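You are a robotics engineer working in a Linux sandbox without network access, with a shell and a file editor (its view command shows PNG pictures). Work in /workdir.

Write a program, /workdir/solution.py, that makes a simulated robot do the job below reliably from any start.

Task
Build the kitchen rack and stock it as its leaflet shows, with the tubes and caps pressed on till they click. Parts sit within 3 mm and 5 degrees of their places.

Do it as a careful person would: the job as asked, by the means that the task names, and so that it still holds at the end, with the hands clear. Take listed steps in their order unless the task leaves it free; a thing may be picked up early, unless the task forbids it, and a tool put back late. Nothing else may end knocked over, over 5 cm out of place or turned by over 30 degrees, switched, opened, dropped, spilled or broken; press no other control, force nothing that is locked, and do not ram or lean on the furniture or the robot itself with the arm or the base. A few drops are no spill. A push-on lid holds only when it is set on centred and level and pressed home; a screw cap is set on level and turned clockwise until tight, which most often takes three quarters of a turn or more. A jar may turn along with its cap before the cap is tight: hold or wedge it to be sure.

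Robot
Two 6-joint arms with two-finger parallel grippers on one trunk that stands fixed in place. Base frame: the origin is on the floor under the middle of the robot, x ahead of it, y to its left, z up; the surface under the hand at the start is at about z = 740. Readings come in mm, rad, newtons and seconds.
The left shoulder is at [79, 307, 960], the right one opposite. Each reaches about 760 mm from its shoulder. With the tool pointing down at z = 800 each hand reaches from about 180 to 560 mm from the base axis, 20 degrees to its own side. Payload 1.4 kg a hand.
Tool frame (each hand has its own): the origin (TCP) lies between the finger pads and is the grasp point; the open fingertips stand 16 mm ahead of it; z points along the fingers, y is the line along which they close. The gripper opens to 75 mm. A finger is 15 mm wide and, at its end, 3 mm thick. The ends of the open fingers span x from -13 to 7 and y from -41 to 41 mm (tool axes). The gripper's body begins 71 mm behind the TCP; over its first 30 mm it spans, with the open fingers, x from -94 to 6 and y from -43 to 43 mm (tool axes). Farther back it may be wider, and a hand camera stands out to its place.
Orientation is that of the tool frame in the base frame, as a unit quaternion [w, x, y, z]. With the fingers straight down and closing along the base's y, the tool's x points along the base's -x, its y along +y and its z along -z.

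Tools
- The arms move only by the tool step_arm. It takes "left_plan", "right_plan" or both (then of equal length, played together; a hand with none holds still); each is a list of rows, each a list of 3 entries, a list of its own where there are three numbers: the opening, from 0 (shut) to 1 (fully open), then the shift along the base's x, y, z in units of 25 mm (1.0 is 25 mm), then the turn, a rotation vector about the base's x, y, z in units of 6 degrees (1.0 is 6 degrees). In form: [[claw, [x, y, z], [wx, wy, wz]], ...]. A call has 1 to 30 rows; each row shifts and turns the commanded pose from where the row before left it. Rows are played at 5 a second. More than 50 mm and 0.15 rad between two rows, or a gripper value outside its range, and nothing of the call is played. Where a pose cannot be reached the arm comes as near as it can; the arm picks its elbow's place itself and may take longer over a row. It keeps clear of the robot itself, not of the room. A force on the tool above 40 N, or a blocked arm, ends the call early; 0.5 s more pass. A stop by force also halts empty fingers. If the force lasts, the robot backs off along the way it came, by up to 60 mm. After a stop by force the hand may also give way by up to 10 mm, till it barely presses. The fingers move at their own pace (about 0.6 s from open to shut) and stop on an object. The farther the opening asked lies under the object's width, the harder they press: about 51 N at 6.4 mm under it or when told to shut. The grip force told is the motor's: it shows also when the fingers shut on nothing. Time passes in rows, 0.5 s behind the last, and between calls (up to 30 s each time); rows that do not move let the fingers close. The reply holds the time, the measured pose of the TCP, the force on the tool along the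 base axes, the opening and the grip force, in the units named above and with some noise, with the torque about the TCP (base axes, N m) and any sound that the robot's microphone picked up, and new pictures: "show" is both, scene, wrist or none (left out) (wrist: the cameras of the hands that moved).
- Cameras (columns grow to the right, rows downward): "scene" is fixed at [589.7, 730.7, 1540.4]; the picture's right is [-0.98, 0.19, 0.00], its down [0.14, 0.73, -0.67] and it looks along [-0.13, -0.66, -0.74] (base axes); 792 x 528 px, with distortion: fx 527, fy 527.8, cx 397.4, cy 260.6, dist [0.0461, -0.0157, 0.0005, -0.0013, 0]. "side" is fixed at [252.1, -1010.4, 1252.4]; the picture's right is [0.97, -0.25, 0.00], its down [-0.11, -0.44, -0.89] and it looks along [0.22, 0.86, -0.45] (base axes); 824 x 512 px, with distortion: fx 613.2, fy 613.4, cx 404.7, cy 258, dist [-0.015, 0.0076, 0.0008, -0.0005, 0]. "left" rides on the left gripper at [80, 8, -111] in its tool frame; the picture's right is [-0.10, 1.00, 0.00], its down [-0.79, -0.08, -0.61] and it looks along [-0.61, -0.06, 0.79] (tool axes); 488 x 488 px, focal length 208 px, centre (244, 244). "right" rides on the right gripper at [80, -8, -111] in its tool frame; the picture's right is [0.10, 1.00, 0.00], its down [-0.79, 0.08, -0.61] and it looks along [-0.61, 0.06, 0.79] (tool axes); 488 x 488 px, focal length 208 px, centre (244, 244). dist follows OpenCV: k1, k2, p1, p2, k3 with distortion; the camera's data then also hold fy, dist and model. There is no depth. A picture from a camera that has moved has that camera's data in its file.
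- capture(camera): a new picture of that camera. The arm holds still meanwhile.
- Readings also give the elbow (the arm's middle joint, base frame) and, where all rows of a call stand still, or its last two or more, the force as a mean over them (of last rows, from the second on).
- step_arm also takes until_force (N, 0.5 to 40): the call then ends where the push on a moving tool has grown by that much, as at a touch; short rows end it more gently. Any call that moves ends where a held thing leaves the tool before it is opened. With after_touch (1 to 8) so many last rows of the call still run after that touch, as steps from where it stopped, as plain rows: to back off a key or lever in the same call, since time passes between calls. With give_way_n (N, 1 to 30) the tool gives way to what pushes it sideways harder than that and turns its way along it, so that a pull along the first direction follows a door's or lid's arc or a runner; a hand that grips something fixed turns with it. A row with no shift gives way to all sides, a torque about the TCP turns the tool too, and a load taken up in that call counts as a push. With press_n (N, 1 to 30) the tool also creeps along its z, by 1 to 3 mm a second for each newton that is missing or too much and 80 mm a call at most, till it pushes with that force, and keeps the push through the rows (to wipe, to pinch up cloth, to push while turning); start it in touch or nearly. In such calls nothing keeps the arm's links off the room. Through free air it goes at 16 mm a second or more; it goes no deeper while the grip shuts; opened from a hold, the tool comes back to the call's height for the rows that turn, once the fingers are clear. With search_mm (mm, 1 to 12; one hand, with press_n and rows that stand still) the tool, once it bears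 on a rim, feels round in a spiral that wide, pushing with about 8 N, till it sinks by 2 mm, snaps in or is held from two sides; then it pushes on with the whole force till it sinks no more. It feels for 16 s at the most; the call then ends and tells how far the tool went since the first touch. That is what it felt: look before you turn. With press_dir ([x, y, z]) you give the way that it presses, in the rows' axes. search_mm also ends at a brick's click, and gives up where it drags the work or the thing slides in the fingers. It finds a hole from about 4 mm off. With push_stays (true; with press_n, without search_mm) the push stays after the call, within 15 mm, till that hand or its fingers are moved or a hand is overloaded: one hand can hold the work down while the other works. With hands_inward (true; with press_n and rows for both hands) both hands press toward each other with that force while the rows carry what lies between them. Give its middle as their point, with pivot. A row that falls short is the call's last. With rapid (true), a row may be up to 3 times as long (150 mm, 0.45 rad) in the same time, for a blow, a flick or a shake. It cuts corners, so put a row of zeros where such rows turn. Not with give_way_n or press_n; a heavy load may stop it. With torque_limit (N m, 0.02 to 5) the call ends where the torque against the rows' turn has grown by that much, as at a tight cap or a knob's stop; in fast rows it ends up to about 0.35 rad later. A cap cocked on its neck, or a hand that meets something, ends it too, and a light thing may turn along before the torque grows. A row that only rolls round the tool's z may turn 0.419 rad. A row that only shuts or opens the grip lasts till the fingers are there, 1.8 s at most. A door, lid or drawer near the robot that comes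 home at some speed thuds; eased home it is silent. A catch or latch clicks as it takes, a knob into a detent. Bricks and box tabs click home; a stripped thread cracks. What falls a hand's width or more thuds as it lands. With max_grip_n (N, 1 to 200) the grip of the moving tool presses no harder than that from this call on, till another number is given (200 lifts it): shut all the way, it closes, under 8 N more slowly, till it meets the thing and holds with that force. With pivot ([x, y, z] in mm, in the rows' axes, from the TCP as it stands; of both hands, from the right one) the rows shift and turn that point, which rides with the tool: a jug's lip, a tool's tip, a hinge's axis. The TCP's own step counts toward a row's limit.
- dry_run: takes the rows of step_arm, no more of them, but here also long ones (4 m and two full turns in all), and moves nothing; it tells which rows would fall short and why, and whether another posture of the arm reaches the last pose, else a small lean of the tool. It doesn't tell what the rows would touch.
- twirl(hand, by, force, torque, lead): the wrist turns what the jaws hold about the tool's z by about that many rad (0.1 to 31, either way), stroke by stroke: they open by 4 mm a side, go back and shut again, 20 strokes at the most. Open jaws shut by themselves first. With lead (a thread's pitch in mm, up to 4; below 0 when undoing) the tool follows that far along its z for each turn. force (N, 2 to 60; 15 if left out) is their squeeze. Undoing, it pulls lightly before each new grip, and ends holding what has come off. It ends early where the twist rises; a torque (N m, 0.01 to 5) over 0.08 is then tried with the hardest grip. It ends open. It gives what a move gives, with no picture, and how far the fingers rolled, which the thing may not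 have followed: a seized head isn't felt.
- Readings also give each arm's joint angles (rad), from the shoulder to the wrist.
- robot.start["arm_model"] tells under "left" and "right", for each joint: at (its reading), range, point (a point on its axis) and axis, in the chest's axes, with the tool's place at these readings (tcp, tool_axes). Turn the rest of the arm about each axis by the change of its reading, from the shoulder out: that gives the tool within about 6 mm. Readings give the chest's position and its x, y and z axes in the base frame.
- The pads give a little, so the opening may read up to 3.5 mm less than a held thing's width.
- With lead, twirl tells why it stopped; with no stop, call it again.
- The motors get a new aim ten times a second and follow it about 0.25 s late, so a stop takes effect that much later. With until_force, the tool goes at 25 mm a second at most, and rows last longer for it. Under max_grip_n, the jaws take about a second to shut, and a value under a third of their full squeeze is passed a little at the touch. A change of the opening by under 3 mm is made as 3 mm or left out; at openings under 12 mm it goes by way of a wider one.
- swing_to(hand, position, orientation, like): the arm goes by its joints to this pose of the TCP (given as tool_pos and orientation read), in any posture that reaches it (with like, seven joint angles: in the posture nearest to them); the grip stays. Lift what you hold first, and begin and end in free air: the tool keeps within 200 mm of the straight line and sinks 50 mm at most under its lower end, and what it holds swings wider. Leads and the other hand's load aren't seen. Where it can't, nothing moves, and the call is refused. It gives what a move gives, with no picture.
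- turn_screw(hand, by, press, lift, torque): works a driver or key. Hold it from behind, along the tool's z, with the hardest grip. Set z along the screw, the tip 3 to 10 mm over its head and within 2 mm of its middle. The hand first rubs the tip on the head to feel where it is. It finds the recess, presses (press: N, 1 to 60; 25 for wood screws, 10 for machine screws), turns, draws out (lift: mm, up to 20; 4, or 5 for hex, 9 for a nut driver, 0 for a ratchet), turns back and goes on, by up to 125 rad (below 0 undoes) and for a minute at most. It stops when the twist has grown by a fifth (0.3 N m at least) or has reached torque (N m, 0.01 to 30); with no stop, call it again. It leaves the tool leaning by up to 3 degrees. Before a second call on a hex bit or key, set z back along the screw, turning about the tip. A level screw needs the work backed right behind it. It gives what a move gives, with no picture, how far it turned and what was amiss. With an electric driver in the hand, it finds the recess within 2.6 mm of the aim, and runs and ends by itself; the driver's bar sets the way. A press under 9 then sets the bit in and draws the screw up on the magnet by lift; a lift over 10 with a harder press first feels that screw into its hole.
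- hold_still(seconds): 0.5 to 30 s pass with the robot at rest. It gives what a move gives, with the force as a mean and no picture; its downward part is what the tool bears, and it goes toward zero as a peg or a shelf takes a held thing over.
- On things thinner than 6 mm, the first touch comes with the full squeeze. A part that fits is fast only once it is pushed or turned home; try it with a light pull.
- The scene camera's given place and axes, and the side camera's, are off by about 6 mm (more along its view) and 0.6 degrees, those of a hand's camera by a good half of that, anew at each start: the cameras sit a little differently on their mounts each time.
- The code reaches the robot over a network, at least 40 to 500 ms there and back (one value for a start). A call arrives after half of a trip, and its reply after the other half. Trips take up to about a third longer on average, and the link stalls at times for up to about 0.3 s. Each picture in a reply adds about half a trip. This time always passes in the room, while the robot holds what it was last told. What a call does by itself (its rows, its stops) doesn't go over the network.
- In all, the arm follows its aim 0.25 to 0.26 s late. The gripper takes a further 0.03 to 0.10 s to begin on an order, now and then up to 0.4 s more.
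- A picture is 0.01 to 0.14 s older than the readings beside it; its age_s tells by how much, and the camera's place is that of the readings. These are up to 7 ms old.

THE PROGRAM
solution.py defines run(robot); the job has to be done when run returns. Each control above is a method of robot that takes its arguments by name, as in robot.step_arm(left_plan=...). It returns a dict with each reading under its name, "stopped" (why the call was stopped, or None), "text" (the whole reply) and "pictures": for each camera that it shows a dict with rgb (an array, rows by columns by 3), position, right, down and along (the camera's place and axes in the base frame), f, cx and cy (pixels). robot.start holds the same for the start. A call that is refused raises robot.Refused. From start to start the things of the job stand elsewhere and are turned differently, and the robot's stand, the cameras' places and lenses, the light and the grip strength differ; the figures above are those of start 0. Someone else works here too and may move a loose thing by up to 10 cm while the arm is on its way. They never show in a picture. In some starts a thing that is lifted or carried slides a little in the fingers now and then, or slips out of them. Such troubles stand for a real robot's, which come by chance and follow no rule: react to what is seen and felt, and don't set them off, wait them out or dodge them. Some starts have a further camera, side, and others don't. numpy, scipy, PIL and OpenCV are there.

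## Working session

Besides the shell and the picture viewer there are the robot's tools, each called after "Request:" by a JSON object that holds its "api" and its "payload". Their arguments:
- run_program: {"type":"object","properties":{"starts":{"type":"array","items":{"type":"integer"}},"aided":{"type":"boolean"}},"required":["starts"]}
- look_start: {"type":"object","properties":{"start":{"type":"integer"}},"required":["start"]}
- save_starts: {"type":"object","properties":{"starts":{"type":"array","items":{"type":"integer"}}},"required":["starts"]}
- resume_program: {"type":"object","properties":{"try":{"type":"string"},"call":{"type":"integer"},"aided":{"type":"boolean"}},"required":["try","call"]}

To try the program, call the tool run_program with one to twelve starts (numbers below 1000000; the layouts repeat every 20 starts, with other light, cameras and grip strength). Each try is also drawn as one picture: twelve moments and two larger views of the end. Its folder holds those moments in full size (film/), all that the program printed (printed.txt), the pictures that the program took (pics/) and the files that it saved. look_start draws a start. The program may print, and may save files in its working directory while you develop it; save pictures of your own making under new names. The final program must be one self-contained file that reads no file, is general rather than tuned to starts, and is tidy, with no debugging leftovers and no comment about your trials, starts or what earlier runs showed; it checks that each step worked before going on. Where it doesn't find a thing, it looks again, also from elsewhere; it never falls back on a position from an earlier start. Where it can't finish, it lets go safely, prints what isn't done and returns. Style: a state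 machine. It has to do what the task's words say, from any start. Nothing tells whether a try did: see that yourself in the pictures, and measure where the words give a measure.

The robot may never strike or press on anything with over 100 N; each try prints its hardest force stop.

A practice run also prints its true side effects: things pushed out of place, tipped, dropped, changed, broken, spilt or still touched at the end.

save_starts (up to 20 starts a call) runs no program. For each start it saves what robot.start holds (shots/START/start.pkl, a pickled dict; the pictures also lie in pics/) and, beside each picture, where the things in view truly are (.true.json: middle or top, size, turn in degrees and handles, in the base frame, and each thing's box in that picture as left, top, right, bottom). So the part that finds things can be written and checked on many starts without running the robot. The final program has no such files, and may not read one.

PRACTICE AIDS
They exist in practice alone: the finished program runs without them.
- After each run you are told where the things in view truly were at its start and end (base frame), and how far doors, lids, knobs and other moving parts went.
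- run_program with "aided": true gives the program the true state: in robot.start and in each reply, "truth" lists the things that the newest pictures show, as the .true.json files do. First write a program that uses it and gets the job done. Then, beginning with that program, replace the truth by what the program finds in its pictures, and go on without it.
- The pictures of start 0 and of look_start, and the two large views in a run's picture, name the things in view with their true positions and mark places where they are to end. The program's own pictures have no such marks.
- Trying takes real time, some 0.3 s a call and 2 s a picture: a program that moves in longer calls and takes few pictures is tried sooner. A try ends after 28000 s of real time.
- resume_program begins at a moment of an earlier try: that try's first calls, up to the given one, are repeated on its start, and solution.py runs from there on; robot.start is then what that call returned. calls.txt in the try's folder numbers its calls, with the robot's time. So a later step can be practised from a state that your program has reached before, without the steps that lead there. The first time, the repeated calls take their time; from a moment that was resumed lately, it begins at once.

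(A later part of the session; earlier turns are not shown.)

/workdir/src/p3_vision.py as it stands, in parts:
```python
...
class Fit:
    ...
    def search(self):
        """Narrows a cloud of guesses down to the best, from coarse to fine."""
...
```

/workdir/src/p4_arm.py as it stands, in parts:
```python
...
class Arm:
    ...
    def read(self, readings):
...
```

```bash
cd /workdir/dev; cat ev.sh; cat trace.py | head -150; ls /workdir/runs/048_start151/ck* | xargs -n1 basename | tr '\n' ' '
```

```text
#!/bin/bash
# events: ev.sh 026_21 [from to]
grep -v 'stops so far\|^  look\|^    #\|== .* \(choose\|bring\|fit\|release\|recover\|find_parts\) $' /workdir/runs/${1/_/_start}/log.txt | awk -v a=${2:-0} -v b=${3:-99999} '{ if (match($0,/#[0-9]+/)) n=substr($0,RSTART+1,RLENGTH-1)+0; if (n>=a && n<=b) print }' | sed -E 's/ +/ /g; s/ t[0-9.]+//; s/ at \[.*(open [0-9./]+).*slack/ \1 sl/; s/\.[0-9]+//g; s/\[ /[/g; s/\.? ?\]/]/g; s/^== //; s/ take / /; s/\. / /g' | grep -v '^ !! #[0-9]* snap$' | cut -c1-150 | head -${4:-45}


# ================= DEV TRACE
import sys,os,pickle,time,traceback,io
np.set_printoptions(precision=1,suppress=True,linewidth=220)
_NAME={'base':'rack base','beige shelf':'rack shelf','orange shelf':'rack shelf','cap':'corner cap','blue box':'food bag box','pink box':'glove box','yellow box':'baking paper box'}
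class _Spy:
    def __init__(s,r): s.r=r;s.start=s.last=r.start;s.Refused=r.Refused;s.n=0;s.npic=0
    def __getattr__(s,k):
        f=getattr(s.r,k)
        def g(**kw):
            s.n+=1;r=f(**kw)
            if k=='dry_run':
                if 'fall short' in r['text']: print(f'   ?? #{s.n} dry',r['text'][:200])
                return r
            s.last=r
            x=' / '.join(l for l in r['text'].split('\n') if not l.startswith(('left_','right_','chest','t:','left joints','right joints','truth','heard','stops so far')) and l.strip())[:300]
            if x: print(f'   ?? #{s.n}',x)
            if r.get('stopped') or r.get('heard'): print(f'   !! #{s.n} t{r["t"]}',r.get('stopped') or '',r.get('heard') or '')
            return r
        return g
def _truth(c,t):
    mid=apply(t.pose,t.shape.middle[None])[0]
    T=[x for x in c.robot.last.get('truth',[]) if x['name']==_NAME.get(t.kind,t.kind)]
    x=min(T,key=lambda x:norm(np.array(x['centre'])-mid),default=None)
    if x is None or norm(x['centre']-mid)>120: return ''
    return f"T{(x['centre']-mid).round().astype(int)}"+(f"y{(x['yaw']-heading(t.pose[:3,0])/DEG+90)%180-90:.0f}" if t.shape.radius>60 else '')+f"t{x['tilt']}/{np.degrees(np.arccos(np.clip(t.pose[2,2],-1,1))):.0f}"
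_CALLS=[]
_S=dict(fits=[],pic=None,c=None)
def _flush():
    pic,F,c=_S['pic'],_S['fits'],_S['c']
    if pic is None: return
    rgb=pic.rgb;im=cv2.resize(np.clip((rgb[...,::-1]/max(np.percentile(rgb,99),1))**.8*240,0,255).astype('uint8'),None,fx=2,fy=2,interpolation=cv2.INTER_CUBIC)
    for f in F:
        if not len(f.outline.points): continue
        uv=f.outline.pixels(f.pose);met=getattr(f,'met',np.zeros(len(uv)))
        if len(met)!=len(uv): met=np.zeros(len(uv))
        for u,b,m in zip(uv,f.outline.border,met): cv2.circle(im,tuple(np.int32(np.clip((u+.5)*2-.5,-99,2000)*16)),15,((0,255,0) if b else (255,255,0)) if m>.4 else (0,0,255),-1,cv2.LINE_AA,4)
    cv2.imwrite(f'v{pic.n:04d}.jpg',im,[cv2.IMWRITE_JPEG_QUALITY,85])
    txt=[f"{f.kind[:8]}{'' if f.acc else ' NO'} q{f.quality:.2f} n{f.count:.0f} s{f.surprise:.1f}{getattr(f,'v','')} {f.step[:3]}{np.degrees(f.step[3:])} {f.tr}" for f in F if f.count and f.kind!='probe']
    if _S.get('state') in('look_around','find_parts'): txt=[t.split(' [')[0] for t in txt if ' NO' in t]
    print(f'  look #{pic.n} {pic.camera.kind[0]}',' | '.join(txt));_S['pic']=None;_S['fits']=[]
def _patch():
    fi,fa,pi,pl=Fit.__init__,Fit.accept,Cell.picture,Cell.play
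    def init(s,picture,thing,*a,**k):
        fi(s,picture,thing,*a,**k);s.acc=False;s.kind=thing.kind;s.tr=_truth(_S['c'],thing) if _S['c'] and thing.kind in SHAPES else ''
        if picture is _S['pic'] and thing.kind!='probe': _S['fits'].append(s)
    def acc(s):
        fa(s);s.acc=True;s.tr=_truth(_S['c'],s.thing) if _S['c'] and s.thing.kind in SHAPES else ''
    def pic(s,reply,camera):
        _flush()
        with open(f's{s.robot.n:04d}.pkl','wb') as o: _P(o).dump((s,camera,{k:v for k,v in reply.items() if k!='pictures'},{k:v for k,v in reply['pictures'][camera.kind].items() if k!='rgb'},cv2.imencode('.png',reply['pictures'][camera.kind]['rgb'])[1],getattr(_S.get('job'),'move',None)))
        p=pi(s,reply,camera);p.n=s.robot.n;_S.update(pic=p,c=s);return p
    def play(s,arm,commands=(),*a,**k):
        _flush();c0,q0=arm.command,arm.q;r=pl(s,arm,commands,*a,**k)
        _CALLS.append((s.robot.n,_S.get('state'),arm.side,c0,arm.command,q0,arm.q,arm.force,np.array(r[arm.name+'_torque']),arm.held and arm.held.kind,len(commands),k.get('hold',0),bool(r['stopped']),arm.pose))
        if _S.get('state') in('fit','tow') or 'claw' in k:
            m=_S['job'].move;miss=''
            if arm.held is not None and hasattr(m,'turn'):
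                G=s.over(m,0)@m.part.local;miss=f'miss {(m.part.pose-G)[:3,3]} {np.degrees(twist_of(m.part.pose@inverse(G))[3:])}'
            print(f"    #{s.robot.n} t{r['t']} {miss} lead {(arm.command-arm.reading)[:3,3]} F{arm.force} w{arm.opening} g{r[arm.name+'_grasp_force']}")
        return r
    Fit.__init__,Fit.accept,Cell.picture,Cell.play=init,acc,pic,play
    ju=Colours.judge
    def judge(s,pose):
        v=ju(s,pose)
        if _S['fits'] and _S['fits'][-1].outline.shape is s.shape and not hasattr(_S['fits'][-1],'v'): _S['fits'][-1].v=f' f{v.filled:.2f} v{v.in_view:.2f}'
        return v
    Colours.judge=judge
    me=Cell.measure
    def measure(s,picture,thing,*a,**k):
        r=me(s,picture,thing,*a,**k)
        if _S.get('state')=='check' and family(thing.kind)=='box': print('   BOX',thing.kind,r,thing.local[:2,3],round(np.degrees(np.arcsin(thing.local[1,0])),1),'sight',unit(thing.place-picture.camera.place).round(1).tolist())
        return r
    Cell.measure=measure
    st=Job.step
    def step(s,state):
        _flush();_S.update(state=state.__name__,job=s,c=s.cell);R=s.robot
        if state.__name__ in('choose','take','bring','fit','tow','find_parts','recover','finish','release','check'): _save(s,state.__name__,f'ck{R.n:04d}_{state.__name__}.pkl')
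        m=s.move;d=''
        if state.__name__=='take':
            P=m.part.pose@m.hold;Q=m.goal@m.turn@GRIPS[m.part.kind].poses[m.grip]
            d=f"{m.part.kind} {m.arm.name} cost {m.cost:.1f} from {m.part.place} to {m.goal[:3,3]} {m.tray.kind if m.tray else 'table'} grip {m.grip} at {GRIPS[m.part.kind].points[m.grip]} open {m.opening}/{m.release} z {P[:3,2].round(2).tolist()} -> z {Q[:3,2].round(2).tolist()} x {Q[:3,0].round(2).tolist()} slack {m.arm.joints(P)[1]:.0f} {m.arm.joints(Q)[1]:.0f}"
        if state.__name__=='tow': d=f"{m.part.kind} {m.arm.name} {m.part.place} way {m.way} z {(m.part.pose@m.hook)[:3,2].round(2).tolist()}"
        print(f"== #{R.n} t{R.last['t']} {state.__name__} {d}")
        r=st(s,state);_flush();return r
    Job.step=step
def _deaf():
    if not _DEAF: return
    po,cl,isf=Handler.press_on,Handler.clicked,Handler.is_fast;n=collections.Counter();full=PRESS_FORCES
    def press_on(s,move):
        global PRESS_FORCES
        n[move.part.kind]+=1;k=n[move.part.kind];s.deaf=k in(1,4);PRESS_FORCES=(5,) if k==2 else full
        r=po(s,move);print('  DEAFTEST',move.part.kind,k,'heard',cl(s),'says',r);return r
    Handler.press_on=press_on;Handler.clicked=lambda s:cl(s) and not s.deaf
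_DEAF=False
class _P(pickle.Pickler):
    def persistent_id(s,o):
        if isinstance(o,_Spy): return 'robot'
        if isinstance(o,Shape):
            for k,v in SHAPES.items():
                if v is o: return 'S'+k
        if isinstance(o,type) and globals().get(o.__name__) is o and o.__module__==Job.__module__: return 'C'+o.__name__
def _save(job,state,f):
    with open(f,'wb') as o: _P(o).dump((job,state,job.cell.robot.n))
def _load(f,robot):
    class U(pickle.Unpickler):
        def persistent_load(s,p): return robot if p=='robot' else SHAPES[p[1:]] if p[0]=='S' else globals()[p[1:]]
    return U(open(f,'rb')).load()
def run(robot):
    out=sys.stdout;sys.stdout=open('log.txt','w',buffering=1);R=_Spy(robot);_patch();_deaf();t0=time.process_time()
    try:
        if robot.start['t']>1:
            job,state,R.n=_load(open('/workdir/dev/resume.txt').read().strip(),R)
            for a in job.cell.arms: a.read(robot.start)
            job.__dict__.setdefault('checks',0);job.plan.__dict__.setdefault('shifted',set())
            state=getattr(job,state)
            while state is not None: state=job.step(state)
        else: Job(R).run()
    except BaseException: traceback.print_exc(file=sys.stdout)
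    pickle.dump(_CALLS,open('joints.pkl','wb'));_flush();print('END t',R.last['t'],'calls',R.n,'cpu',round(time.process_time()-t0))
    L=open('log.txt').read().split('\n');print('\n'.join([l[:150] for l in L if l and l[0] not in ' ='][-8:]),file=out)
ck0022_choose.pkl ck0022_find_parts.pkl ck0022_take.pkl ck0035_bring.pkl ck0038_fit.pkl ck0043_release.pkl ck0046_choose.pkl ck0046_take.pkl ck0058_bring.pkl ck0061_fit.pkl ck0067_release.pkl ck0070_choose.pkl ck0070_take.pkl ck0080_bring.pkl ck0082_fit.pkl ck0087_release.pkl ck0090_choose.pkl ck0090_take.pkl ck0099_bring.pkl ck0101_fit.pkl ck0107_release.pkl ck0110_choose.pkl ck0110_take.pkl ck0124_bring.pkl ck0126_fit.pkl ck0131_release.pkl ck0134_choose.pkl ck0134_take.pkl ck0148_bring.pkl ck0151_fit.pkl ck0156_release.pkl ck0159_choose.pkl ck0159_tow.pkl ck0170_choose.pkl ck0170_find_parts.pkl ck0173_choose.pkl ck0173_take.pkl ck0182_bring.pkl ck0184_fit.pkl ck0190_release.pkl ck0193_choose.pkl ck0193_tow.pkl ck0202_choose.pkl ck0202_take.pkl ck0216_bring.pkl ck0229_fit.pkl ck0279_recover.pkl ck0293_choose.pkl ck0293_find_parts.pkl ck0293_take.pkl ck0305_bring.pkl ck0318_fit.pkl ck0332_release.pkl ck0335_choose.pkl ck0335_take.pkl ck0344_bring.pkl ck0355_fit.pkl ck0364_release.pkl ck0367_choose.pkl ck0367_take.pkl ck0376_bring.pkl ck0389_fit.pkl ck0402_release.pkl ck0405_choose.pkl ck0405_take.pkl ck0415_bring.pkl ck0440_fit.pkl ck0455_recover.pkl ck0471_choose.pkl ck0471_find_parts.pkl ck0471_take.pkl ck0484_bring.pkl ck0495_fit.pkl ck0510_recover.pkl ck0523_choose.pkl ck0523_find_parts.pkl ck0523_take.pkl ck0534_bring.pkl ck0548_fit.pkl ck0561_release.pkl ck0564_choose.pkl ck0564_take.pkl ck0577_bring.pkl ck0587_fit.pkl ck0589_release.pkl ck0592_choose.pkl ck0592_take.pkl ck0606_bring.pkl ck0619_fit.pkl ck0624_release.pkl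 ck0627_choose.pkl ck0627_take.pkl ck0640_bring.pkl ck0651_fit.pkl ck0661_release.pkl ck0664_choose.pkl ck0664_take.pkl ck0678_bring.pkl ck0688_fit.pkl ck0700_release.pkl ck0703_choose.pkl ck0703_take.pkl ck0711_bring.pkl ck0721_fit.pkl ck0732_release.pkl ck0735_choose.pkl ck0735_take.pkl ck0747_bring.pkl ck0757_fit.pkl ck0798_recover.pkl ck0818_choose.pkl ck0818_find_parts.pkl ck0818_take.pkl ck0822_recover.pkl ck0825_choose.pkl ck0825_find_parts.pkl ck0825_take.pkl ck0827_recover.pkl ck0830_choose.pkl ck0830_find_parts.pkl ck0830_take.pkl ck0839_bring.pkl ck0850_fit.pkl ck0860_recover.pkl ck0880_choose.pkl ck0880_find_parts.pkl ck0880_take.pkl ck0883_recover.pkl ck0891_choose.pkl ck0891_find_parts.pkl ck0891_take.pkl ck0901_bring.pkl ck0911_fit.pkl ck0922_release.pkl ck0925_choose.pkl ck0925_take.pkl ck0929_recover.pkl ck0936_choose.pkl ck0936_find_parts.pkl ck0936_take.pkl ck0938_recover.pkl ck0945_choose.pkl ck0945_find_parts.pkl ck0945_take.pkl ck0952_recover.pkl ck0960_choose.pkl ck0960_find_parts.pkl ck0960_take.pkl ck0966_recover.pkl ck0974_choose.pkl ck0974_find_parts.pkl ck0974_take.pkl ck0987_bring.pkl ck0996_recover.pkl ck1013_choose.pkl ck1013_find_parts.pkl ck1013_take.pkl ck1022_bring.pkl ck1037_recover.pkl ck1055_choose.pkl ck1055_find_parts.pkl ck1055_take.pkl ck1065_bring.pkl ck1080_recover.pkl ck1097_choose.pkl ck1097_find_parts.pkl ck1097_take.pkl ck1111_bring.pkl ck1114_fit.pkl ck1119_release.pkl ck1122_choose.pkl ck1122_take.pkl ck1131_bring.pkl ck1140_recover.pkl ck1144_recover.pkl ck1161_choose.pkl ck1161_find_parts.pkl ck1161_take.pkl ck1170_bring.pkl ck1179_recover.pkl ck1196_choose.pkl ck1196_find_parts.pkl ck1196_take.pkl ck1209_bring.pkl ck1218_recover.pkl ck1234_choose.pkl ck1234_find_parts.pkl ck1234_take.pkl ck1243_bring.pkl ck1252_recover.pkl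 ck1268_choose.pkl ck1268_find_parts.pkl ck1268_take.pkl ck1277_bring.pkl ck1286_recover.pkl ck1303_choose.pkl ck1303_find_parts.pkl ck1303_take.pkl ck1312_bring.pkl ck1321_recover.pkl ck1338_choose.pkl ck1338_find_parts.pkl ck1338_take.pkl ck1347_bring.pkl ck1356_recover.pkl ck1374_choose.pkl ck1374_find_parts.pkl ck1374_take.pkl ck1377_recover.pkl ck1379_find_parts.pkl ck1385_choose.pkl ck1385_take.pkl ck1389_recover.pkl ck1392_find_parts.pkl ck1398_choose.pkl ck1398_take.pkl ck1407_bring.pkl ck1416_recover.pkl ck1432_choose.pkl ck1432_find_parts.pkl ck1432_take.pkl ck1441_bring.pkl ck1450_recover.pkl ck1467_choose.pkl ck1467_find_parts.pkl ck1467_take.pkl ck1478_bring.pkl ck1487_recover.pkl ck1503_choose.pkl ck1503_find_parts.pkl ck1503_take.pkl ck1512_bring.pkl ck1513_recover.pkl ck1516_find_parts.pkl ck1520_choose.pkl ck1520_take.pkl ck1528_bring.pkl 
```

```bash
cd /workdir; cat src/p7_plan* | head -180
```

```text
# ---------------------------------------------------------------- choosing grips

HOVER = 45.0
# Near full stretch the joints' friction reads as a great force, which stops the arm.
LEAST_SLACK = 7.0
HALF_TURN = spin(2, np.array([0, np.pi]))
FIRM_PRESS, MOST_LEAD = 38, 105
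# How far beyond its peg a part is aimed, try by try; a soft wrist draws one that falls short onto the peg.
AIMS = (-1, -3.5, 1.5, -6, 4)

# The leaflet: each step's part, the tray that it goes on, and its places there.
STEPS = [("long tube", "base", PEGS + 60.5 * Z), ("blue box", "base", [TRAY_FLOOR * Z]), ("beige shelf", "base", [103 * Z]),
         ("short tube", "beige shelf", PEGS + 48 * Z), ("pink box", "beige shelf", [TRAY_FLOOR * Z]),
         ("orange shelf", "beige shelf", [78 * Z]), ("cap", "orange shelf", PEGS + TRAY_RIM * Z),
         ("yellow box", "orange shelf", [TRAY_FLOOR * Z])]


def clicks(kind):
    """Whether a part of this kind is pressed onto a peg."""
    return family(kind) in ("tube", "cap")


def rack_at(site):
    """For each step, the poses that its parts have in a rack whose base has this pose."""
    poses = {"base": [site]}
    for kind, tray, places in STEPS:
        poses[kind] = [poses[tray][0] @ shift(*place) for place in places]
    return poses


def rack_before(site, kind):
    """The solids that stand while a part of this kind is fetched."""
    poses = rack_at(site)
    built = list(poses)[:list(poses).index(kind) + clicks(kind)]
    return [(SHAPES[k], pose) for k in built for pose in poses[k]]


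def rack_outline(site, kind):
    """A generous block round all that stands while a part of this kind is fetched."""
    top = max(apply(pose, shape.corners)[:, 2].max() for shape, pose in rack_before(site, kind))
    return slab(TRAY_HALF[0] + 10, TRAY_HALF[1] + 10, top + 8 - site[2, 3]), site


def pinch(point, turn, down, reach):
    """The tool's pose with its pads on a point and its fingertips reach mm further down."""
    dx, _, dz = down @ turn[:3, :3]
    lowest = max(7 * dx, -4.7 * dx) + FINGERTIP * dz
    from_tip = (dx + FINGERTIP * dz - lowest + reach) / (dx / 4 + dz)
    return shift(*point) @ turn @ shift(from_tip / 4 - 1, 0, from_tip - FINGERTIP)


class Grips:
    """The ways to hold one kind of part, as poses of the tool in the part's axes, each with a cost."""

    def __init__(self, kind):
        shape, self.family = SHAPES[kind], family(kind)
        top, rows = shape.high[2], []
        if self.family == "tube":
            self.width, self.opening = 2 * TUBE_RADIUS, 40.0
            for lean, at in itertools.product((-28, -22, -15, 0, 15, 30, 40, 48, 55), (0, top - 24, top - 14)):
                if lean < 10 or at == 0:
                    rows.append(((0, 0, at), aimed(0, (90 + lean) * DEG), X, 8.0, at / 30))
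            rows += [((0, 0, 10 - top), aimed(0, (90 + lean) * DEG), X, 8.0, 4) for lean in (40, 48, 55)]
            rows += [((0, 0, top - 8), aimed(0, lean * DEG), -Z, 8.0, 6) for lean in (0, 25)]
        elif self.family == "cap":
            self.width, self.opening = 2 * CAP_RADIUS, 42.0
            rows = [((0, 0, 12), aimed(0, lean * DEG), -Z, 9.0 - 3 * (lean > 50), abs(lean - 25) / 40)
                    for lean in (-10, 0, 10, 20, 30, 38, 44, 48, 52, 55)]
            rows += [((0, 0, 12), aimed(0, lean * DEG), -Z, reach, 3) for lean, reach in ((-30, 9), (-42, 8), (-50, 7.5), (62, 9), (70, 9.5))]
            rows += [((0, 0, 9), aimed(0, lean * DEG), Z, 8.0, 3) for lean in (-132, -140, 150)]
            rows += [((0, 0, 10.5), aimed(0, s * lean * DEG), s * X, 8.0, 3) for lean in (60, 85, 110, 130) for s in (1, -1)]
        elif self.family == "box":
            self.width, self.opening = BOX_WIDTH, FULL_OPENING
            for lean, at in itertools.product((-25, -12, 0, 12, 25, 35, 45, 52, 60), (0, -20, -45)):
                rows.append(((at, 0, top - 14), aimed(0, lean * DEG), -Z, 15.0, (at / 22) ** 2 + abs(lean) / 90))
        else:
            self.width, self.opening = TRAY_WALL, 20.0
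            a, b = np.array(TRAY_HALF) - TRAY_WALL / 2
            for lean, side in itertools.product((-20, 0, 15, 30, 40, 48, 55), (1, -1)):
                turn = aimed(0, lean * DEG)
                rows += [((at, side * b, 13), turn, -Z, 7.0, (at / 30) ** 2) for at in (0, -25, -50)]
                rows += [((side * a, at, 13), spin(2, np.pi / 2) @ turn, -Z, 7.0, 0.7 + (at / 25) ** 2) for at in (0, -20)]
        self.points = np.array([row[0] for row in rows], float)
        self.poses = np.array([pinch(*row[:4]) for row in rows])
        self.costs = np.array([row[4] for row in rows])

    def alike(self, upright):
        """Turns that leave the part looking the same."""
        round_about = spin(2, np.arange(0, 360, 12) * DEG)
        if self.family == "tube":
            over = spin(0, np.array([0, np.pi]))
            return (over[:, None] @ round_about).reshape(-1, 4, 4) if upright else over
        return round_about if self.family == "cap" else HALF_TURN

    def slants(self, picking):
        """Ways to meet the part, as (turn, opening, cost); a tube met out of square turns into line as the fingers shut."""
        found = [(frame(), self.opening, 0)]
        if clicks(self.family):
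            found.append((frame(), self.width + 9, 2))
        if self.family == "tube" and picking:
            found += [(spin(0, s * a * DEG), opening, cost) for a, opening, cost in ((15, 55, 2), (30, 68, 4), (45, 75, 8)) for s in (1, -1)]
        return found

    def tools(self, pose, slant):
        """The tool's poses for every symmetry and grip, with the part at the pose."""
        about = frame(p=self.points)
        return pose @ self.alike(abs(pose[2, 2]) > 0.7)[:, None] @ (about @ slant @ inverse(about) @ self.poses)


GRIPS = {kind: Grips(kind) for kind in SHAPES}


@functools.cache
def blindness(kind, side):
    """For each grip on a shelf, a cost for how little of the tubes and the tray below the hand's camera sees past it."""
    poses, (tube, tray) = rack_at(frame()), ("long tube", "base") if kind == "beige shelf" else ("short tube", "beige shelf")
    along = np.outer(np.linspace(-1, 1, 8), Z * SHAPES[tube].high[2])
    marks = np.vstack([apply(pose, along) for pose in poses[tube]] + [apply(poses[tray][0], around(24) * (*TRAY_HALF, 0) * 1.1 + Z * TRAY_RIM)])
    held, hand, seen = moved(poses[kind][0], 18 * Z), hand_shape(TRAY_WALL), []
    for tool in held @ GRIPS[kind].poses:
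        to_camera = inverse(tool @ camera_mount(side))
        local = apply(to_camera, marks)
        shows = np.abs(local[:, :2]).max(1) < 1.1 * local[:, 2]
        for shape, pose in (SHAPES[kind], to_camera @ held), (hand, to_camera @ tool):
            shows &= shape.depth(inverse(pose)[:3, 3], unit(local) @ pose[:3, :3]) > norm(local)
        seen.append(shows.sum())
    return np.interp(seen, (0, 4, 8, 16), (14, 3.5, 1.5, 0))


def hazard(arm, tools, opening, width, space, target, pressing, least_slack):
    """How tight it is to lower the hand to each pose, and to press there; infinite where it can't be done."""
    q, slack = arm.joints(tools)
    slack = np.minimum(slack, arm.joints(moved(tools, Z * HOVER))[1] + 4)
    cost = np.where(slack > least_slack, np.interp(slack, (7, 14, 25, 40), (8, 3, 0.7, 0)), np.inf)
    if pressing and (able := np.isfinite(cost)).any():
        pressed = bearing_down(arm.side, q[able], np.zeros(3), FIRM_PRESS)
        lead = norm((link_frames(arm.side, pressed)[-1] - tools[able])[:, :3, 3])
        from_stand = Space([(ROBOT_STAND, frame())]).gaps(*arm.balls(pressed, width)).min(1)
        cost[able] += np.where((from_stand > 5) & (joint_slack(pressed) > 0), np.maximum(lead - MOST_LEAD + 20, 0) / 14, np.inf)
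    if (able := np.isfinite(cost)).any():
        places, radii = arm.balls(q[able], opening)
        finger = np.arange(len(radii)) < 2 * len(FINGER_BALLS)
        tip = finger & (radii < 4)
        on_the_way = places + Z * np.array([0, 14, 28, HOVER])[:, None, None, None]
        shut = arm.balls(q[able], min(opening, width))[0]
        room = space.gaps(np.concatenate([on_the_way, shut[None]]), radii, within=22).min(0) + 6 * tip
        room = np.minimum(room, places[..., 2] - radii - TABLE_Z + np.where(tip, 20, 4 * finger)).min(1)
        own = target.gaps(places, radii, within=5)
        fits = (own > np.where(finger, 0.5, 4)).all(1) & ((places[..., 2] - radii).min(1) > TABLE_Z + 0.8) & (room > 7)
        cost[able] += np.where(fits, 6 * (1 - np.minimum(room, 20) / 20) ** 2, np.inf)
    return cost


class Stance:
    """For each grip, an arm's best way to a part at a pose: its cost, and the tool's pose in the part's axes."""

    def __init__(self, arm, kind, pose, space, picking=False, on_rack=False, least_slack=LEAST_SLACK):
        grips, pressing = GRIPS[kind], on_rack and clicks(kind)
        self.arm, self.pose, n = arm, pose, len(grips.costs)
        self.cost, self.local, self.opening = np.full(n, np.inf), np.zeros((n, 4, 4)), np.zeros(n)
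        target = Space([(SHAPES[kind], pose)])
        for slant, opening, extra in grips.slants(picking and abs(pose[2, 2]) < 0.7):
            tools, worth = grips.tools(pose, slant), np.flatnonzero(self.cost > extra)
            cost = hazard(arm, tools[:, worth], opening, grips.width, space, target, pressing, least_slack) + extra
            if pressing:
                camera_above_peg = (tools[:, worth] @ arm.camera.local)[..., 2, 3] - pose[2, 3] - SHAPES[kind].low[2]
                cost += np.interp(camera_above_peg, (-20, 0, 25), (8, 4, 0))
            for column, g in enumerate(worth):
                best = cost[:, column].argmin()
                if cost[best, column] < self.cost[g]:
                    self.cost[g], self.local[g], self.opening[g] = cost[best, column], inverse(pose) @ tools[best, g], opening
        if on_rack and family(kind) == "shelf":
            self.cost += blindness(kind, arm.side)
        if on_rack and family(kind) == "box":
            camera_past_end = np.abs((grips.poses @ arm.camera.local)[:, 0, 3]) - SHAPES[kind].high[0]
            self.cost += np.interp(camera_past_end, (-14, -6, 16, 26), (2, 7, 7, 0))
```

```bash
cd /workdir/runs/048_start151; awk '/== #735 .* take/,/== #818 /' log.txt | cut -c1-200 | sed -E 's/ +/ /g' | grep -v 'stops so far' | head -90
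```

```text
== #735 t1313.9 take short tube right cost -2.2 from [ 360.4 -357.9 750.9] to [280.8 -42.4 896.4] beige shelf grip 1 at [0. 0. 6.] open 40.0/40.0 z [-0.47, -0.06, -0.88] -> z [-0.19, 0.86, -0.47] x [
 look #737 r short tu q0.80 n49 s1.8 f0.83 v1.00 [-1.6 2.2 -3. ][-0.4 0.1 0. ] 
 look #739 r short tu q0.80 n50 s1.6 f0.80 v1.00 [-1.6 0.2 -0. ][ 0.3 0.1 -0. ] 
 #745 t1331.8 lead [ 0.1 0.9 -0.8] F[0.8 0.2 0.4] w21.0 g52.9
 look #747 r short tu NO q0.47 n29 s0.9 [-0.6 0. -1.1][-0. -0. 0.] | short tu NO q0.47 n29 s0.8 [-0.9 0. -1.1][-0. -0. 0.] | short tu NO q0.45 n29 s0.4 [-1.1 -0. -1.1][-0. -0.2 -0. ] | sho
== #747 t1334.9 bring 
 look #750 r short tu q0.70 n46 s0.6 [-0.9 -0. 0.1][-0. -0.2 -0. ] | beige sh q0.89 n46 s1.8 [-0.8 1.3 -0.3][ 0.1 -0.4 -0.2] T[ 9 3 -2]y2t0/0 | short tu q0.74 n73 s2.2 [0.1 0.1 0.4][-0.4 -0.1 -
 look #753 r short tu q0.72 n46 s0.6 [-0.3 0.1 0. ][-0.1 0. -0. ] | beige sh q0.91 n47 s1.0 [-0.3 -0. -0.2][-0.1 -0.2 0.1] T[ 9 3 -2]y2t0/0 | short tu q0.73 n70 s1.2 [0.3 0.2 0. ][-0.1 -0. 
 look #756 r short tu q0.65 n46 s0.4 [-0.2 0. 0. ][ 0. 0.1 -0. ] | beige sh q0.92 n44 s1.0 [0.2 0.2 0.3][ 0.1 -0.1 0.1] T[ 9 3 -2]y2t0/0 | short tu q0.75 n69 s1.1 [ 0.4 0.1 -0.3][-0. -0. 0.
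== #757 t1354.2 fit 
 #758 t1355.5 miss [-0.6 1.9 16.2] [ 0.9 -0.1 0.5] lead [ 1.1 -2.4 -5.6] F[-1.1 -2.7 5.9] w21.0 g52.5
 #759 t1356.8 miss [-1. 2.3 15.8] [0.9 0.3 0.5] lead [ 1.9 -4.4 -9.2] F[-3.2 -5.1 9.5] w21.0 g53.0
 #760 t1358.1 miss [-0.6 6.3 14.6] [2.3 0.1 0.7] lead [ 3.4 -10.4 -14.8] F[ 0.6 -4.2 14.9] w21.0 g53.1
 #761 t1359.8 miss [ 0.8 8.6 16.8] [ 2. -0.2 0.7] lead [-1.7 -2.2 -2.3] F[-2.5 -1.8 -1. ] w21.0 g53.1
 #762 t1361.2 miss [-3.2 -0.2 30.8] [ 0.3 1.4 -0.1] lead [ 1. -3.7 -1.5] F[-0.8 0.4 -2.5] w21.0 g52.8
 #763 t1362.1 miss [-2.4 -4. 26.4] [-0.5 1. -0.4] lead [ 3.8 -2. -1.5] F[2.9 2.1 1.1] w21.0 g53.0
 #764 t1363.2 miss [-1.7 -4.1 26.6] [-0.5 0.8 -0.2] lead [ 3.1 -2. -1.6] F[2.5 1.3 0.1] w21.0 g53.2
 look #764 r short tu q0.75 n46 s0.2 [-0.1 0. 0. ][-0. -0. 0.] | beige sh q0.91 n48 s0.7 [ 1.2 0.3 -0. ][-0.1 -0.1 -0.1] T[ 9 2 -2]y2t0/0 | short tu q0.76 n70 s1.2 [ 0.3 -0.1 -0.2][-0.1 -0. 
 #765 t1364.4 miss [ 0.5 -2.2 24.5] [-0.3 -0.1 0.1] lead [ 3.3 -2.3 -3.7] F[-0.9 0.3 1.9] w21.0 g52.5
 #766 t1365.3 miss [ 0.9 -3.4 18.1] [-0.1 -0.4 0.1] lead [ 3.1 -1.4 -2.9] F[0.1 0.7 2. ] w21.0 g53.2
 #767 t1366.4 miss [ 1.6 -3. 17.9] [ 0. -0.6 0.1] lead [ 2.6 -1.9 -2.9] F[-0.7 -0.1 2. ] w21.0 g53.0
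 look #767 r short tu q0.74 n46 s0.6 [-0. 0. 0.][ 0.1 0.1 -0. ] T[117 8 -20]t0/1 | beige sh q0.93 n42 s1.1 [ 0.1 0.7 -0.2][ 0. -0.1 0.1] T[ 8 2 -2]y2t0/0 | short tu q0.71 n67 s0.8 [ 0.2 -0.1
 #768 t1368.0 miss [ 0.7 -2.8 17.7] [-0.1 -0.5 -0. ] lead [ 2.5 -1.5 -3.3] F[0.1 0. 3.4] w21.0 g53.0
 #769 t1369.2 miss [ 0.4 -2.4 17. ] [ 0.8 0.5 -0.1] lead [ 2.9 -1.5 -6.2] F[-3. -3.5 6.9] w21.0 g52.7
 #770 t1370.5 miss [ 0.3 0.4 16. ] [1. 0.1 0.4] lead [ 4. -4.8 -10.2] F[-0.2 -5.1 11.6] w21.0 g53.0
 #771 t1371.8 miss [ 0.3 4.9 14.8] [2.7 0.1 0.9] lead [ 4.3 -11.5 -16.1] F[-1. -3.8 14.8] w21.0 g52.8
 #772 t1373.5 miss [ 0.5 7.7 18.2] [2.6 0.1 1.2] lead [-0.3 -2.9 -3.4] F[-3.2 -2. -0.9] w21.0 g53.3
 #773 t1374.3 miss [ 1.4 5.5 31.5] [0.9 0. 0.5] lead [-2.1 -5.9 -3.5] F[ 0.6 -0.7 -2.4] w21.0 g53.5
 #774 t1375.2 miss [-5.5 -1.1 25.2] [-1.1 1.1 -0.1] lead [ 2.7 -2.3 -2.1] F[5. 1. 0.8] w21.0 g52.9
 #775 t1376.3 miss [-5. -1.4 24.9] [-1.3 0.9 -0.3] lead [ 2.2 -2.1 -1.9] F[4.7 1.3 0.3] w21.0 g53.2
 look #775 r short tu q0.73 n46 s0.3 [-0.1 0. 0. ][ 0. 0. -0.] | beige sh q0.91 n47 s0.9 [-0.2 -1. 0. ][ 0. -0.1 -0.3] T[ 8 1 -2]y1t0/0 | short tu q0.76 n68 s1.2 [ 0.5 -0.2 -0.2][-0.1 -0. 
 #776 t1377.5 miss [-0.4 0.5 22.7] [-0.4 -0.2 -0. ] lead [ 1.8 -0.1 -2.2] F[0.1 0.2 2.7] w21.0 g52.2
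 #777 t1378.4 miss [ 0.9 2.6 19.7] [-0.2 -0.4 -0.2] lead [ 0.6 -0.5 -2.9] F[-0.3 -0.6 1.8] w21.0 g52.8
 #778 t1379.5 miss [ 1.6 3. 19.3] [-0.2 -0.6 -0.2] lead [ 0. -0.9 -2.6] F[-0.7 -1.1 1.5] w21.0 g52.8
 look #778 r short tu q0.77 n46 s0.6 [-0.1 0. -0. ][ 0. 0. -0.] T[117 -1 -21]t0/1 | beige sh q0.92 n44 s0.7 [0.3 0.3 0.2][ 0. -0.1 0.1] T[ 8 1 -2]y1t0/0 | short tu q0.75 n69 s1.2 [ 0.4 0.1 -0
 #779 t1381.0 miss [-0.8 2.2 16.6] [-0.2 -0.1 -0.3] lead [ 0.5 -0.8 -2.2] F[1.8 0.2 1.1] w21.0 g53.0
 #780 t1382.3 miss [-1.3 3.7 14.1] [ 0.2 0.6 -0.1] lead [ 0.6 -1.5 -2.1] F[-3.2 -1.4 0. ] w21.0 g52.6
 #781 t1383.6 miss [-0.7 3.2 13.7] [0.4 0.5 0. ] lead [ 0.5 -2.1 -3.7] F[0.9 1.2 1.8] w21.0 g52.7
 #782 t1384.8 miss [-1.7 3.5 8.8] [0.6 0.1 0.2] lead [ 2.3 -3.6 -3.4] F[3.1 1.7 0.7] w21.0 g52.9
 #783 t1386.1 miss [-1.6 3.2 7.2] [0.7 0. 0.1] lead [ 2. -3. -5.6] F[ 2.7 -0.2 6.2] w21.0 g53.1
 #784 t1387.4 miss [-2.3 4.8 5.7] [1.5 0.3 0.4] lead [ 2.5 -4.2 -9.4] F[-0.2 -4.7 13.1] w21.0 g53.0
 #786 t1389.0 miss [-3.6 4.9 3.9] [1.6 0.6 0.5] lead [ -3.1 -17.7 -20.9] F[ 0. -4.9 19.4] w21.0 g53.2
 #787 t1390.5 miss [-6.4 3.7 1.4] [1.2 1.5 0.6] lead [ -6.3 -27.6 -27.7] F[ 0.5 -3.6 21. ] w21.0 g53.2
 #788 t1392.0 miss [-8.7 2.1 -2.1] [0.8 2.1 0.6] lead [ -8.8 -34. -30.5] F[ 1.4 -1.9 22.6] w21.0 g53.5
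 #789 t1393.5 miss [-9.4 2.1 -2.6] [0.7 2.2 0.7] lead [-12.3 -42.8 -35.8] F[ 1. -3.6 26.3] w21.0 g53.6
 #790 t1394.9 miss [-9.7 1.7 -3.4] [0.6 2.3 0.6] lead [-15.8 -49. -39.4] F[-2.5 -3. 30.8] w21.0 g53.1
 #791 t1396.4 miss [-10.9 1.3 -4.1] [0.6 2.6 0.7] lead [-19. -55.3 -42.8] F[ 4.2 -0.4 36.4] w21.0 g53.5
 #792 t1397.9 miss [-11.7 1.2 -4.7] [0.5 3.1 0.8] lead [-22.6 -62.1 -46.1] F[-2.8 -2.6 38. ] w21.0 g53.5
 ?? #793 stopped in row 3 (right hand): the force on the tool passed its limit at 43 N (the readings are from after the stop); the commanded pose is now the measured one
 !! #793 t1399.1 stopped in row 3 (right hand): the force on the tool passed its limit at 43 N (the readings are from after the stop); the commanded pose is now the measured one 
 #793 t1399.1 miss [-4.7 6.1 3.1] [2.3 1.2 0.8] lead [0. 0. 0.] F[-0.3 -4.9 11.4] w21.0 g53.2
 #794 t1400.8 miss [-3.5 8.6 1.8] [3.3 0.3 1.4] lead [ 4.3 -8.1 -6. ] F[ 2.4 -3. 14.3] w21.0 g52.9
 #795 t1402.1 miss [-3.9 5.3 3.6] [2.3 0.3 1.2] lead [ 3.7 -4.7 -0.7] F[ 0.9 -1.7 5.1] w21.0 g53.3
 #796 t1403.3 miss [-3.6 4. 4.5] [1.6 0.1 1.1] lead [ 4. -4. 3.8] F[-0.3 1.6 -3.2] w21.0 g52.9
 #797 t1404.6 miss [-5.5 1.2 5.8] [0.7 0.6 1.1] lead [ 5.7 -1.5 7.2] F[ 1.7 1.8 -5.3] w21.0 g53.2
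 #798 t1405.7 miss [-5.5 1.1 5.8] [0.7 0.6 1.1] lead [ 5.8 -1.3 7.2] F[ 1.1 2.2 -5. ] w21.0 g52.3
fit: the short tube does not click
 look #798 r short tu q0.77 n43 s0.6 [-0.2 0. 0.1][-0. 0. -0.] T[120 4 -7]t6/1 | beige sh q0.82 n41 s4.5 [ 7. -2.7 6.5][-0.3 -5.8 0.8] T[ 7 6 -4]y1t6/6
== #798 t1405.7 recover 
 #809 t1426.1 lead [-0.9 0.5 -5.9] F[-1.1 0.2 2.2] w40.0 g0.0
 look #811 r short tu NO q0.22 n40 s4.2 [ 0.8 17.8 0.5][ 1.3 -0. 0.1] T[ 33 -71 8]t95/90 | short tu q0.64 n34 s3.6 f0.76 v0.72 [ 0.1 38.7 -6.1][3.5 0. 0. ] T[ 44 -108 8]t95/90
 look #814 r beige sh NO q0.15 n108 s1.8 [-16.2 10.1 0.2][-0.1 0.1 -7.6] | beige sh NO q0.13 n101 s1.9 [-1.3 15.3 1. ][ -0.1 0.1 -10.6] | beige sh NO q0.17 n91 s4.2 [ 37.8 -10.2 0.4][ 0. 
 look #818 l beige sh NO q0.22 n103 s2.2 [19.6 17.7 -0.1][ 0.2 -0.2 1.1] | beige sh NO q0.20 n101 s2.1 [20.1 8.1 -1.4][ 0.2 -0. 1.2] | beige sh NO q0.21 n112 s1.7 [-10.5 17.6 -0.5][0. 0.1 0.
== #818 t1464.0 find_parts 
```

```bash
cd /workdir/dev; cat pr5.py; grep -n "PEG\|CAP_\|TUBE_" ../src/p2_shapes.py | head -20; grep -n "class Thing" -A62 ../src/p1_geometry.py ../src/p3_vision.py ../src/p2_shapes.py | cut -d- -f3- | head -80; cat ed.py
```

```text
import re,glob,sys,os,collections,numpy as np
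def presses(d):
    L=open(d+'/log.txt').read().split('\n');kind=None
    for i,l in enumerate(L):
        m=re.match(r'== #(\d+) t\S+ take (.*) (left|right) cost.* to \[(.*?)\] (\D+) grip (\d+).*-> z (\[.*?\])',l)
        if m: kind,arm,to,tray,g,z=m.group(2,3,4,5,6,7)
        m=re.match(r'== #(\d+) t\S+ fit',l)
        if m and kind in('cap','short tube','long tube') and tray!='table':
            j=i+1
            while j<len(L) and not L[j].startswith('=='): j+=1
            A=[];num=lambda s:np.array(s.split(),float);snap=None
            for x in L[i+1:j]:
                if 'snap' in x and snap is None: snap=len(A)
                elif ' miss [' in x:
                    mm=re.search(r'miss \[(.*?)\] \[(.*?)\] lead \[(.*?)\] F\[(.*?)\]',x);A.append([num(mm[k]) for k in(1,2,3,4)])
            yield dict(n=m[1],kind=kind,arm=arm,g=int(g),z=eval(z),to=num(to),A=np.array(A),snap=snap)
if __name__=='__main__':
  for d in sorted(sum((glob.glob(f'/workdir/runs/{r}*') for r in sys.argv[1:]),[])):
    o=[]
    for p in presses(d):
        A=p['A'];k=p['snap'] if p['snap'] is not None else A[:,3,2].argmax();k=min(k,len(A)-1)
        o.append(f"{p['kind'][0]}{p['g']}{p['arm'][0]}:{'' if p['snap'] is not None else 'X'}{A[max(k-1,0),3,2]:.0f}-{A[k,3,2]:.0f}/{A[k,0,2]:.0f}")
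    print(d[-7:].replace('tart',''),' '.join(o))
4:PEGS = np.array([[97.0, 57, 0], [-97, 57, 0], [-97, -57, 0], [97, -57, 0]])
5:PEG_RADIUS, PEG_TOP, COLLAR_RADIUS = 7.6, 32.0, 12.0
7:TUBE_RADIUS, TUBE_BORE = 11.0, 8.0
8:CAP_RADIUS, CAP_HEIGHT = 12.0, 21.0
152:    for at in PEGS:
153:        peg = [(TRAY_RIM, PEG_RADIUS), (PEG_TOP - 3.5, PEG_RADIUS), (PEG_TOP, 5.5)]
155:        creases += [ring(at + Z * TRAY_RIM, COLLAR_RADIUS, 16), ring(at + Z * PEG_TOP, 5.5, 10)]
160:            foot = [(0, PEG_RADIUS), (3.5 - feet, PEG_RADIUS), (-feet, 5.5)]
164:    (a, b), (px, py, _), w = TRAY_HALF, PEGS[0], TRAY_WALL / 2
166:              (px, py, *[COLLAR_RADIUS] * 3, 0, TRAY_RIM), (px, py, *[PEG_RADIUS] * 3, -feet, PEG_TOP)]
175:    profile = [(z, TUBE_RADIUS) for z in ends]
176:    return Shape([column(origin, profile)], STEEL, [ring(Z * z, TUBE_RADIUS, 20) for z in ends],
177:                 [ring(Z * z, TUBE_BORE, 18) for z in ends], [(origin, z, TUBE_RADIUS, 0, TUBE_RADIUS, 8) for z in ends],
178:                 [(0, 0, *[TUBE_RADIUS] * 3, *ends)], lattice([0], [0], np.linspace(ends[0] + 9, ends[1] - 9, 7), TUBE_RADIUS), shiny=True)
183:    origin, profile = np.zeros(3), [(0.2, CAP_RADIUS - 0.15), (CAP_HEIGHT - 0.2, CAP_RADIUS - 0.15)]
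185:                 [(origin, *profile[0], *profile[1], 6)], [(0, 0, *[CAP_RADIUS] * 3, 0, CAP_HEIGHT)],
186:                 [(0, 0, CAP_HEIGHT / 2, CAP_RADIUS)])
../src/p3_vision.py:64:class Thing:
    """Anything with a pose, given in the world or in a parent (a hand or another thing)."""

    def __init__(self, belief, kind, shape, pose, doubt, parent=None):
        self.belief, self.kind, self.shape = belief, kind, shape
        self.local, self.parent, self.at = pose, parent, belief.add(doubt)
        belief.things.append(self)

    @property
    def pose(self):
        return self.local if self.parent is None else self.parent.pose @ self.local

    @property
    def place(self):
        return self.pose[:3, 3]

    def jacobian(self):
        J = self.belief.columns(self.at, adjoint(self.pose))
        return J if self.parent is None else J + self.parent.jacobian()

    def put(self, local, doubt, parent=None):
        self.local, self.parent = local, parent
        self.belief.forget(self.at, doubt)

    def loosen(self, doubt, axes=np.eye(4)):
        """Adds doubt, which is given along axes that have this pose on the thing."""
        root = adjoint(axes) * doubt
        self.belief.P[self.at, self.at] += root @ root.T


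class Picture:
    """A camera's picture, with its colours measured against the table's."""

    def __init__(self, data, camera, table_colour):
        self.camera, self.silhouettes = camera, {}
        self.rgb = data["rgb"].astype(np.float32)
        self.size = np.array(self.rgb.shape[1::-1])
        self.focal, self.centre = data["f"], np.array([data["cx"], data["cy"]]) - 0.5
        soft = cv2.GaussianBlur(self.rgb, (0, 0), 1.0)
        self.noise = 1.0 + 2.0 * np.median(np.abs(self.rgb - soft)[::3, ::3])
        self.light = soft.mean(2) + 2
        self.table_colour = np.float32(table_colour)
        self.colour = np.log(soft[..., [0, 2]] + 2) - np.log(soft[..., 1:2] + 2) - self.table_colour

    def true_table_colour(self, hand):
        """The colour that most of the table has in this picture."""
        grid = np.mgrid[240:720:8, -520:580:8, TABLE_Z:TABLE_Z + 1].reshape(3, -1).T
        local = apply(inverse(self.camera.pose), grid)
        colours, found = self.lookup(self.colour, local[self.lookup(~self.covered([hand]), local)]), np.zeros(2)
        for width in (0.25, 0.15, 0.1, 0.1):
            found = np.median(colours[norm(colours - found) < width], 0)
        return self.table_colour + found

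    def project(self, points):
        """Pixels of points given in the camera's axes."""
        return points[..., :2] / np.maximum(points[..., 2:], 1) * self.focal + self.centre

    def pixels(self, points, border=3):
        uv = self.project(points)
        return uv, (points[..., 2] > 15) & (uv > border).all(-1) & (uv < self.size - 1 - border).all(-1)

    def likeness(self, colours, window=(slice(None), slice(None))):
        """From 0 to 1, how well each pixel has one of these colours."""
import glob
def sub(f,a,b,n=1):
    f=glob.glob(f'/workdir/src/{f}_*.py')[0] if '/' not in f else f
    s=open(f).read(); assert a in s,(f,a); assert n==0 or s.count(a)==1,(f,a,s.count(a)); open(f,'w').write(s.replace(a,b))
def func(f,name,text):
    """replace def/class block"""
    import re
    f=glob.glob(f'/workdir/src/{f}_*.py')[0];L=open(f).read().split('\n')
    I=[i for i,l in enumerate(L) if re.match(rf'\s*(def|class) {name}\b',l)];assert len(I)==1,(name,I);i=I[0];ind=len(L[i])-len(L[i].lstrip());j=i+1
    while j<len(L) and (not L[j].strip() or len(L[j])-len(L[j].lstrip())>ind): j+=1
    while not L[j-1].strip(): j-=1
    if not text.strip():
        while L[i-1].strip().startswith('@'): i-=1
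        while not L[i-1].strip(): i-=1
    L[i:j]=text.strip('\n').split('\n') if text.strip() else [];open(f,'w').write('\n'.join(L))
```

```bash
cd /workdir/dev; cat > pr6.py <<'E'
# left at the end of each slide_in for pressed parts (call before a dry-run gap or before retreat)
import re,glob,sys,numpy as np,collections
H=collections.Counter();odd=[]
for d in sorted(sum((glob.glob(f'/workdir/runs/{r}*') for r in sys.argv[1:]),[])):
    try: L=open(d+'/log.txt').read().split('\n')
    except: continue
    kind=None
    for i,l in enumerate(L):
        m=re.match(r'== #(\d+) t\S+ take (.*) (left|right) cost.* to \[(.*?)\] (\D+) grip (\d+)',l)
        if m: kind,arm,to,tray,g=m.group(2,3,4,5,6)
        m=re.match(r'== #(\d+) t\S+ fit',l)
        if m and kind in('cap','short tube','long tube') and tray!='table':
            j=i+1
            while j<len(L) and not L[j].startswith('=='): j+=1
            A=[];num=lambda s:np.array(s.split(),float)
            for x in L[i+1:j]:
                mm=re.search(r'#(\d+) t\S+ miss \[(.*?)\] \[(.*?)\] lead \[(.*?)\] F\[(.*?)\]',x)
                if mm: A.append((int(mm[1]),num(mm[2])[2],num(mm[5])[2],num(mm[4])[2]))
            for k in range(len(A)-1):
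                a,b=A[k],A[k+1]
                gap=b[0]-a[0]>1
                miss=(not gap) and k+2<len(A) and a[1]<17 and a[2]>7 and b[2]<a[2]-5 and A[k+2][1]>24 and a[1]>6
                if gap or miss:
                    H[(int(a[1]),'press' if gap else 'miss')]+=1
                    if 4.5<a[1]<12: odd.append((d[-12:],a[0],kind,g,a[1],a[2],'press' if gap else 'miss',any('snap' in x for x in L[i:j])))
                    if gap: break
print(sorted(H.items()))
for o in odd: print(o)
E
python3 pr6.py 040 041 042 043 044 045 047 048
```

```text
[((0, 'press'), 4), ((1, 'press'), 108), ((2, 'press'), 136), ((3, 'press'), 34), ((4, 'press'), 7), ((5, 'press'), 1), ((9, 'miss'), 1), ((10, 'miss'), 1), ((11, 'miss'), 14), ((12, 'miss'), 6), ((14, 'miss'), 2)]
('047_start112', 531, 'short tube', '2', np.float64(11.5), np.float64(9.8), 'miss', True)
('047_start112', 550, 'short tube', '2', np.float64(11.9), np.float64(9.2), 'miss', True)
('047_start115', 192, 'long tube', '14', np.float64(4.7), np.float64(2.0), 'press', True)
('047_start115', 253, 'long tube', '14', np.float64(11.0), np.float64(8.5), 'miss', True)
('047_start115', 357, 'long tube', '8', np.float64(11.7), np.float64(7.4), 'miss', True)
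('047_start123', 416, 'long tube', '8', np.float64(11.9), np.float64(8.4), 'miss', True)
('047_start126', 404, 'short tube', '15', np.float64(10.0), np.float64(12.2), 'miss', True)
('047_start134', 684, 'cap', '4', np.float64(11.9), np.float64(17.4), 'miss', True)
('047_start136', 160, 'long tube', '15', np.float64(11.7), np.float64(9.3), 'miss', True)
('047_start136', 176, 'long tube', '15', np.float64(11.2), np.float64(10.2), 'miss', True)
('048_start144', 175, 'long tube', '14', np.float64(11.1), np.float64(7.1), 'miss', True)
('048_start144', 297, 'long tube', '2', np.float64(11.8), np.float64(14.8), 'miss', True)
('048_start144', 537, 'short tube', '15', np.float64(9.7), np.float64(10.2), 'miss', True)
('048_start144', 839, 'cap', '7', np.float64(11.9), np.float64(9.3), 'miss', False)
('048_start150', 276, 'long tube', '0', np.float64(11.7), np.float64(7.2), 'miss', True)
('048_start151', 233, 'long tube', '15', np.float64(11.4), np.float64(9.2), 'miss', False)
('048_start151', 245, 'long tube', '15', np.float64(11.4), np.float64(8.6), 'miss', False)
('048_start151', 784, 'short tube', '1', np.float64(5.7), np.float64(13.1), 'press', False)
('048_start159', 526, 'short tube', '2', np.float64(4.9), np.float64(1.2), 'press', True)
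```

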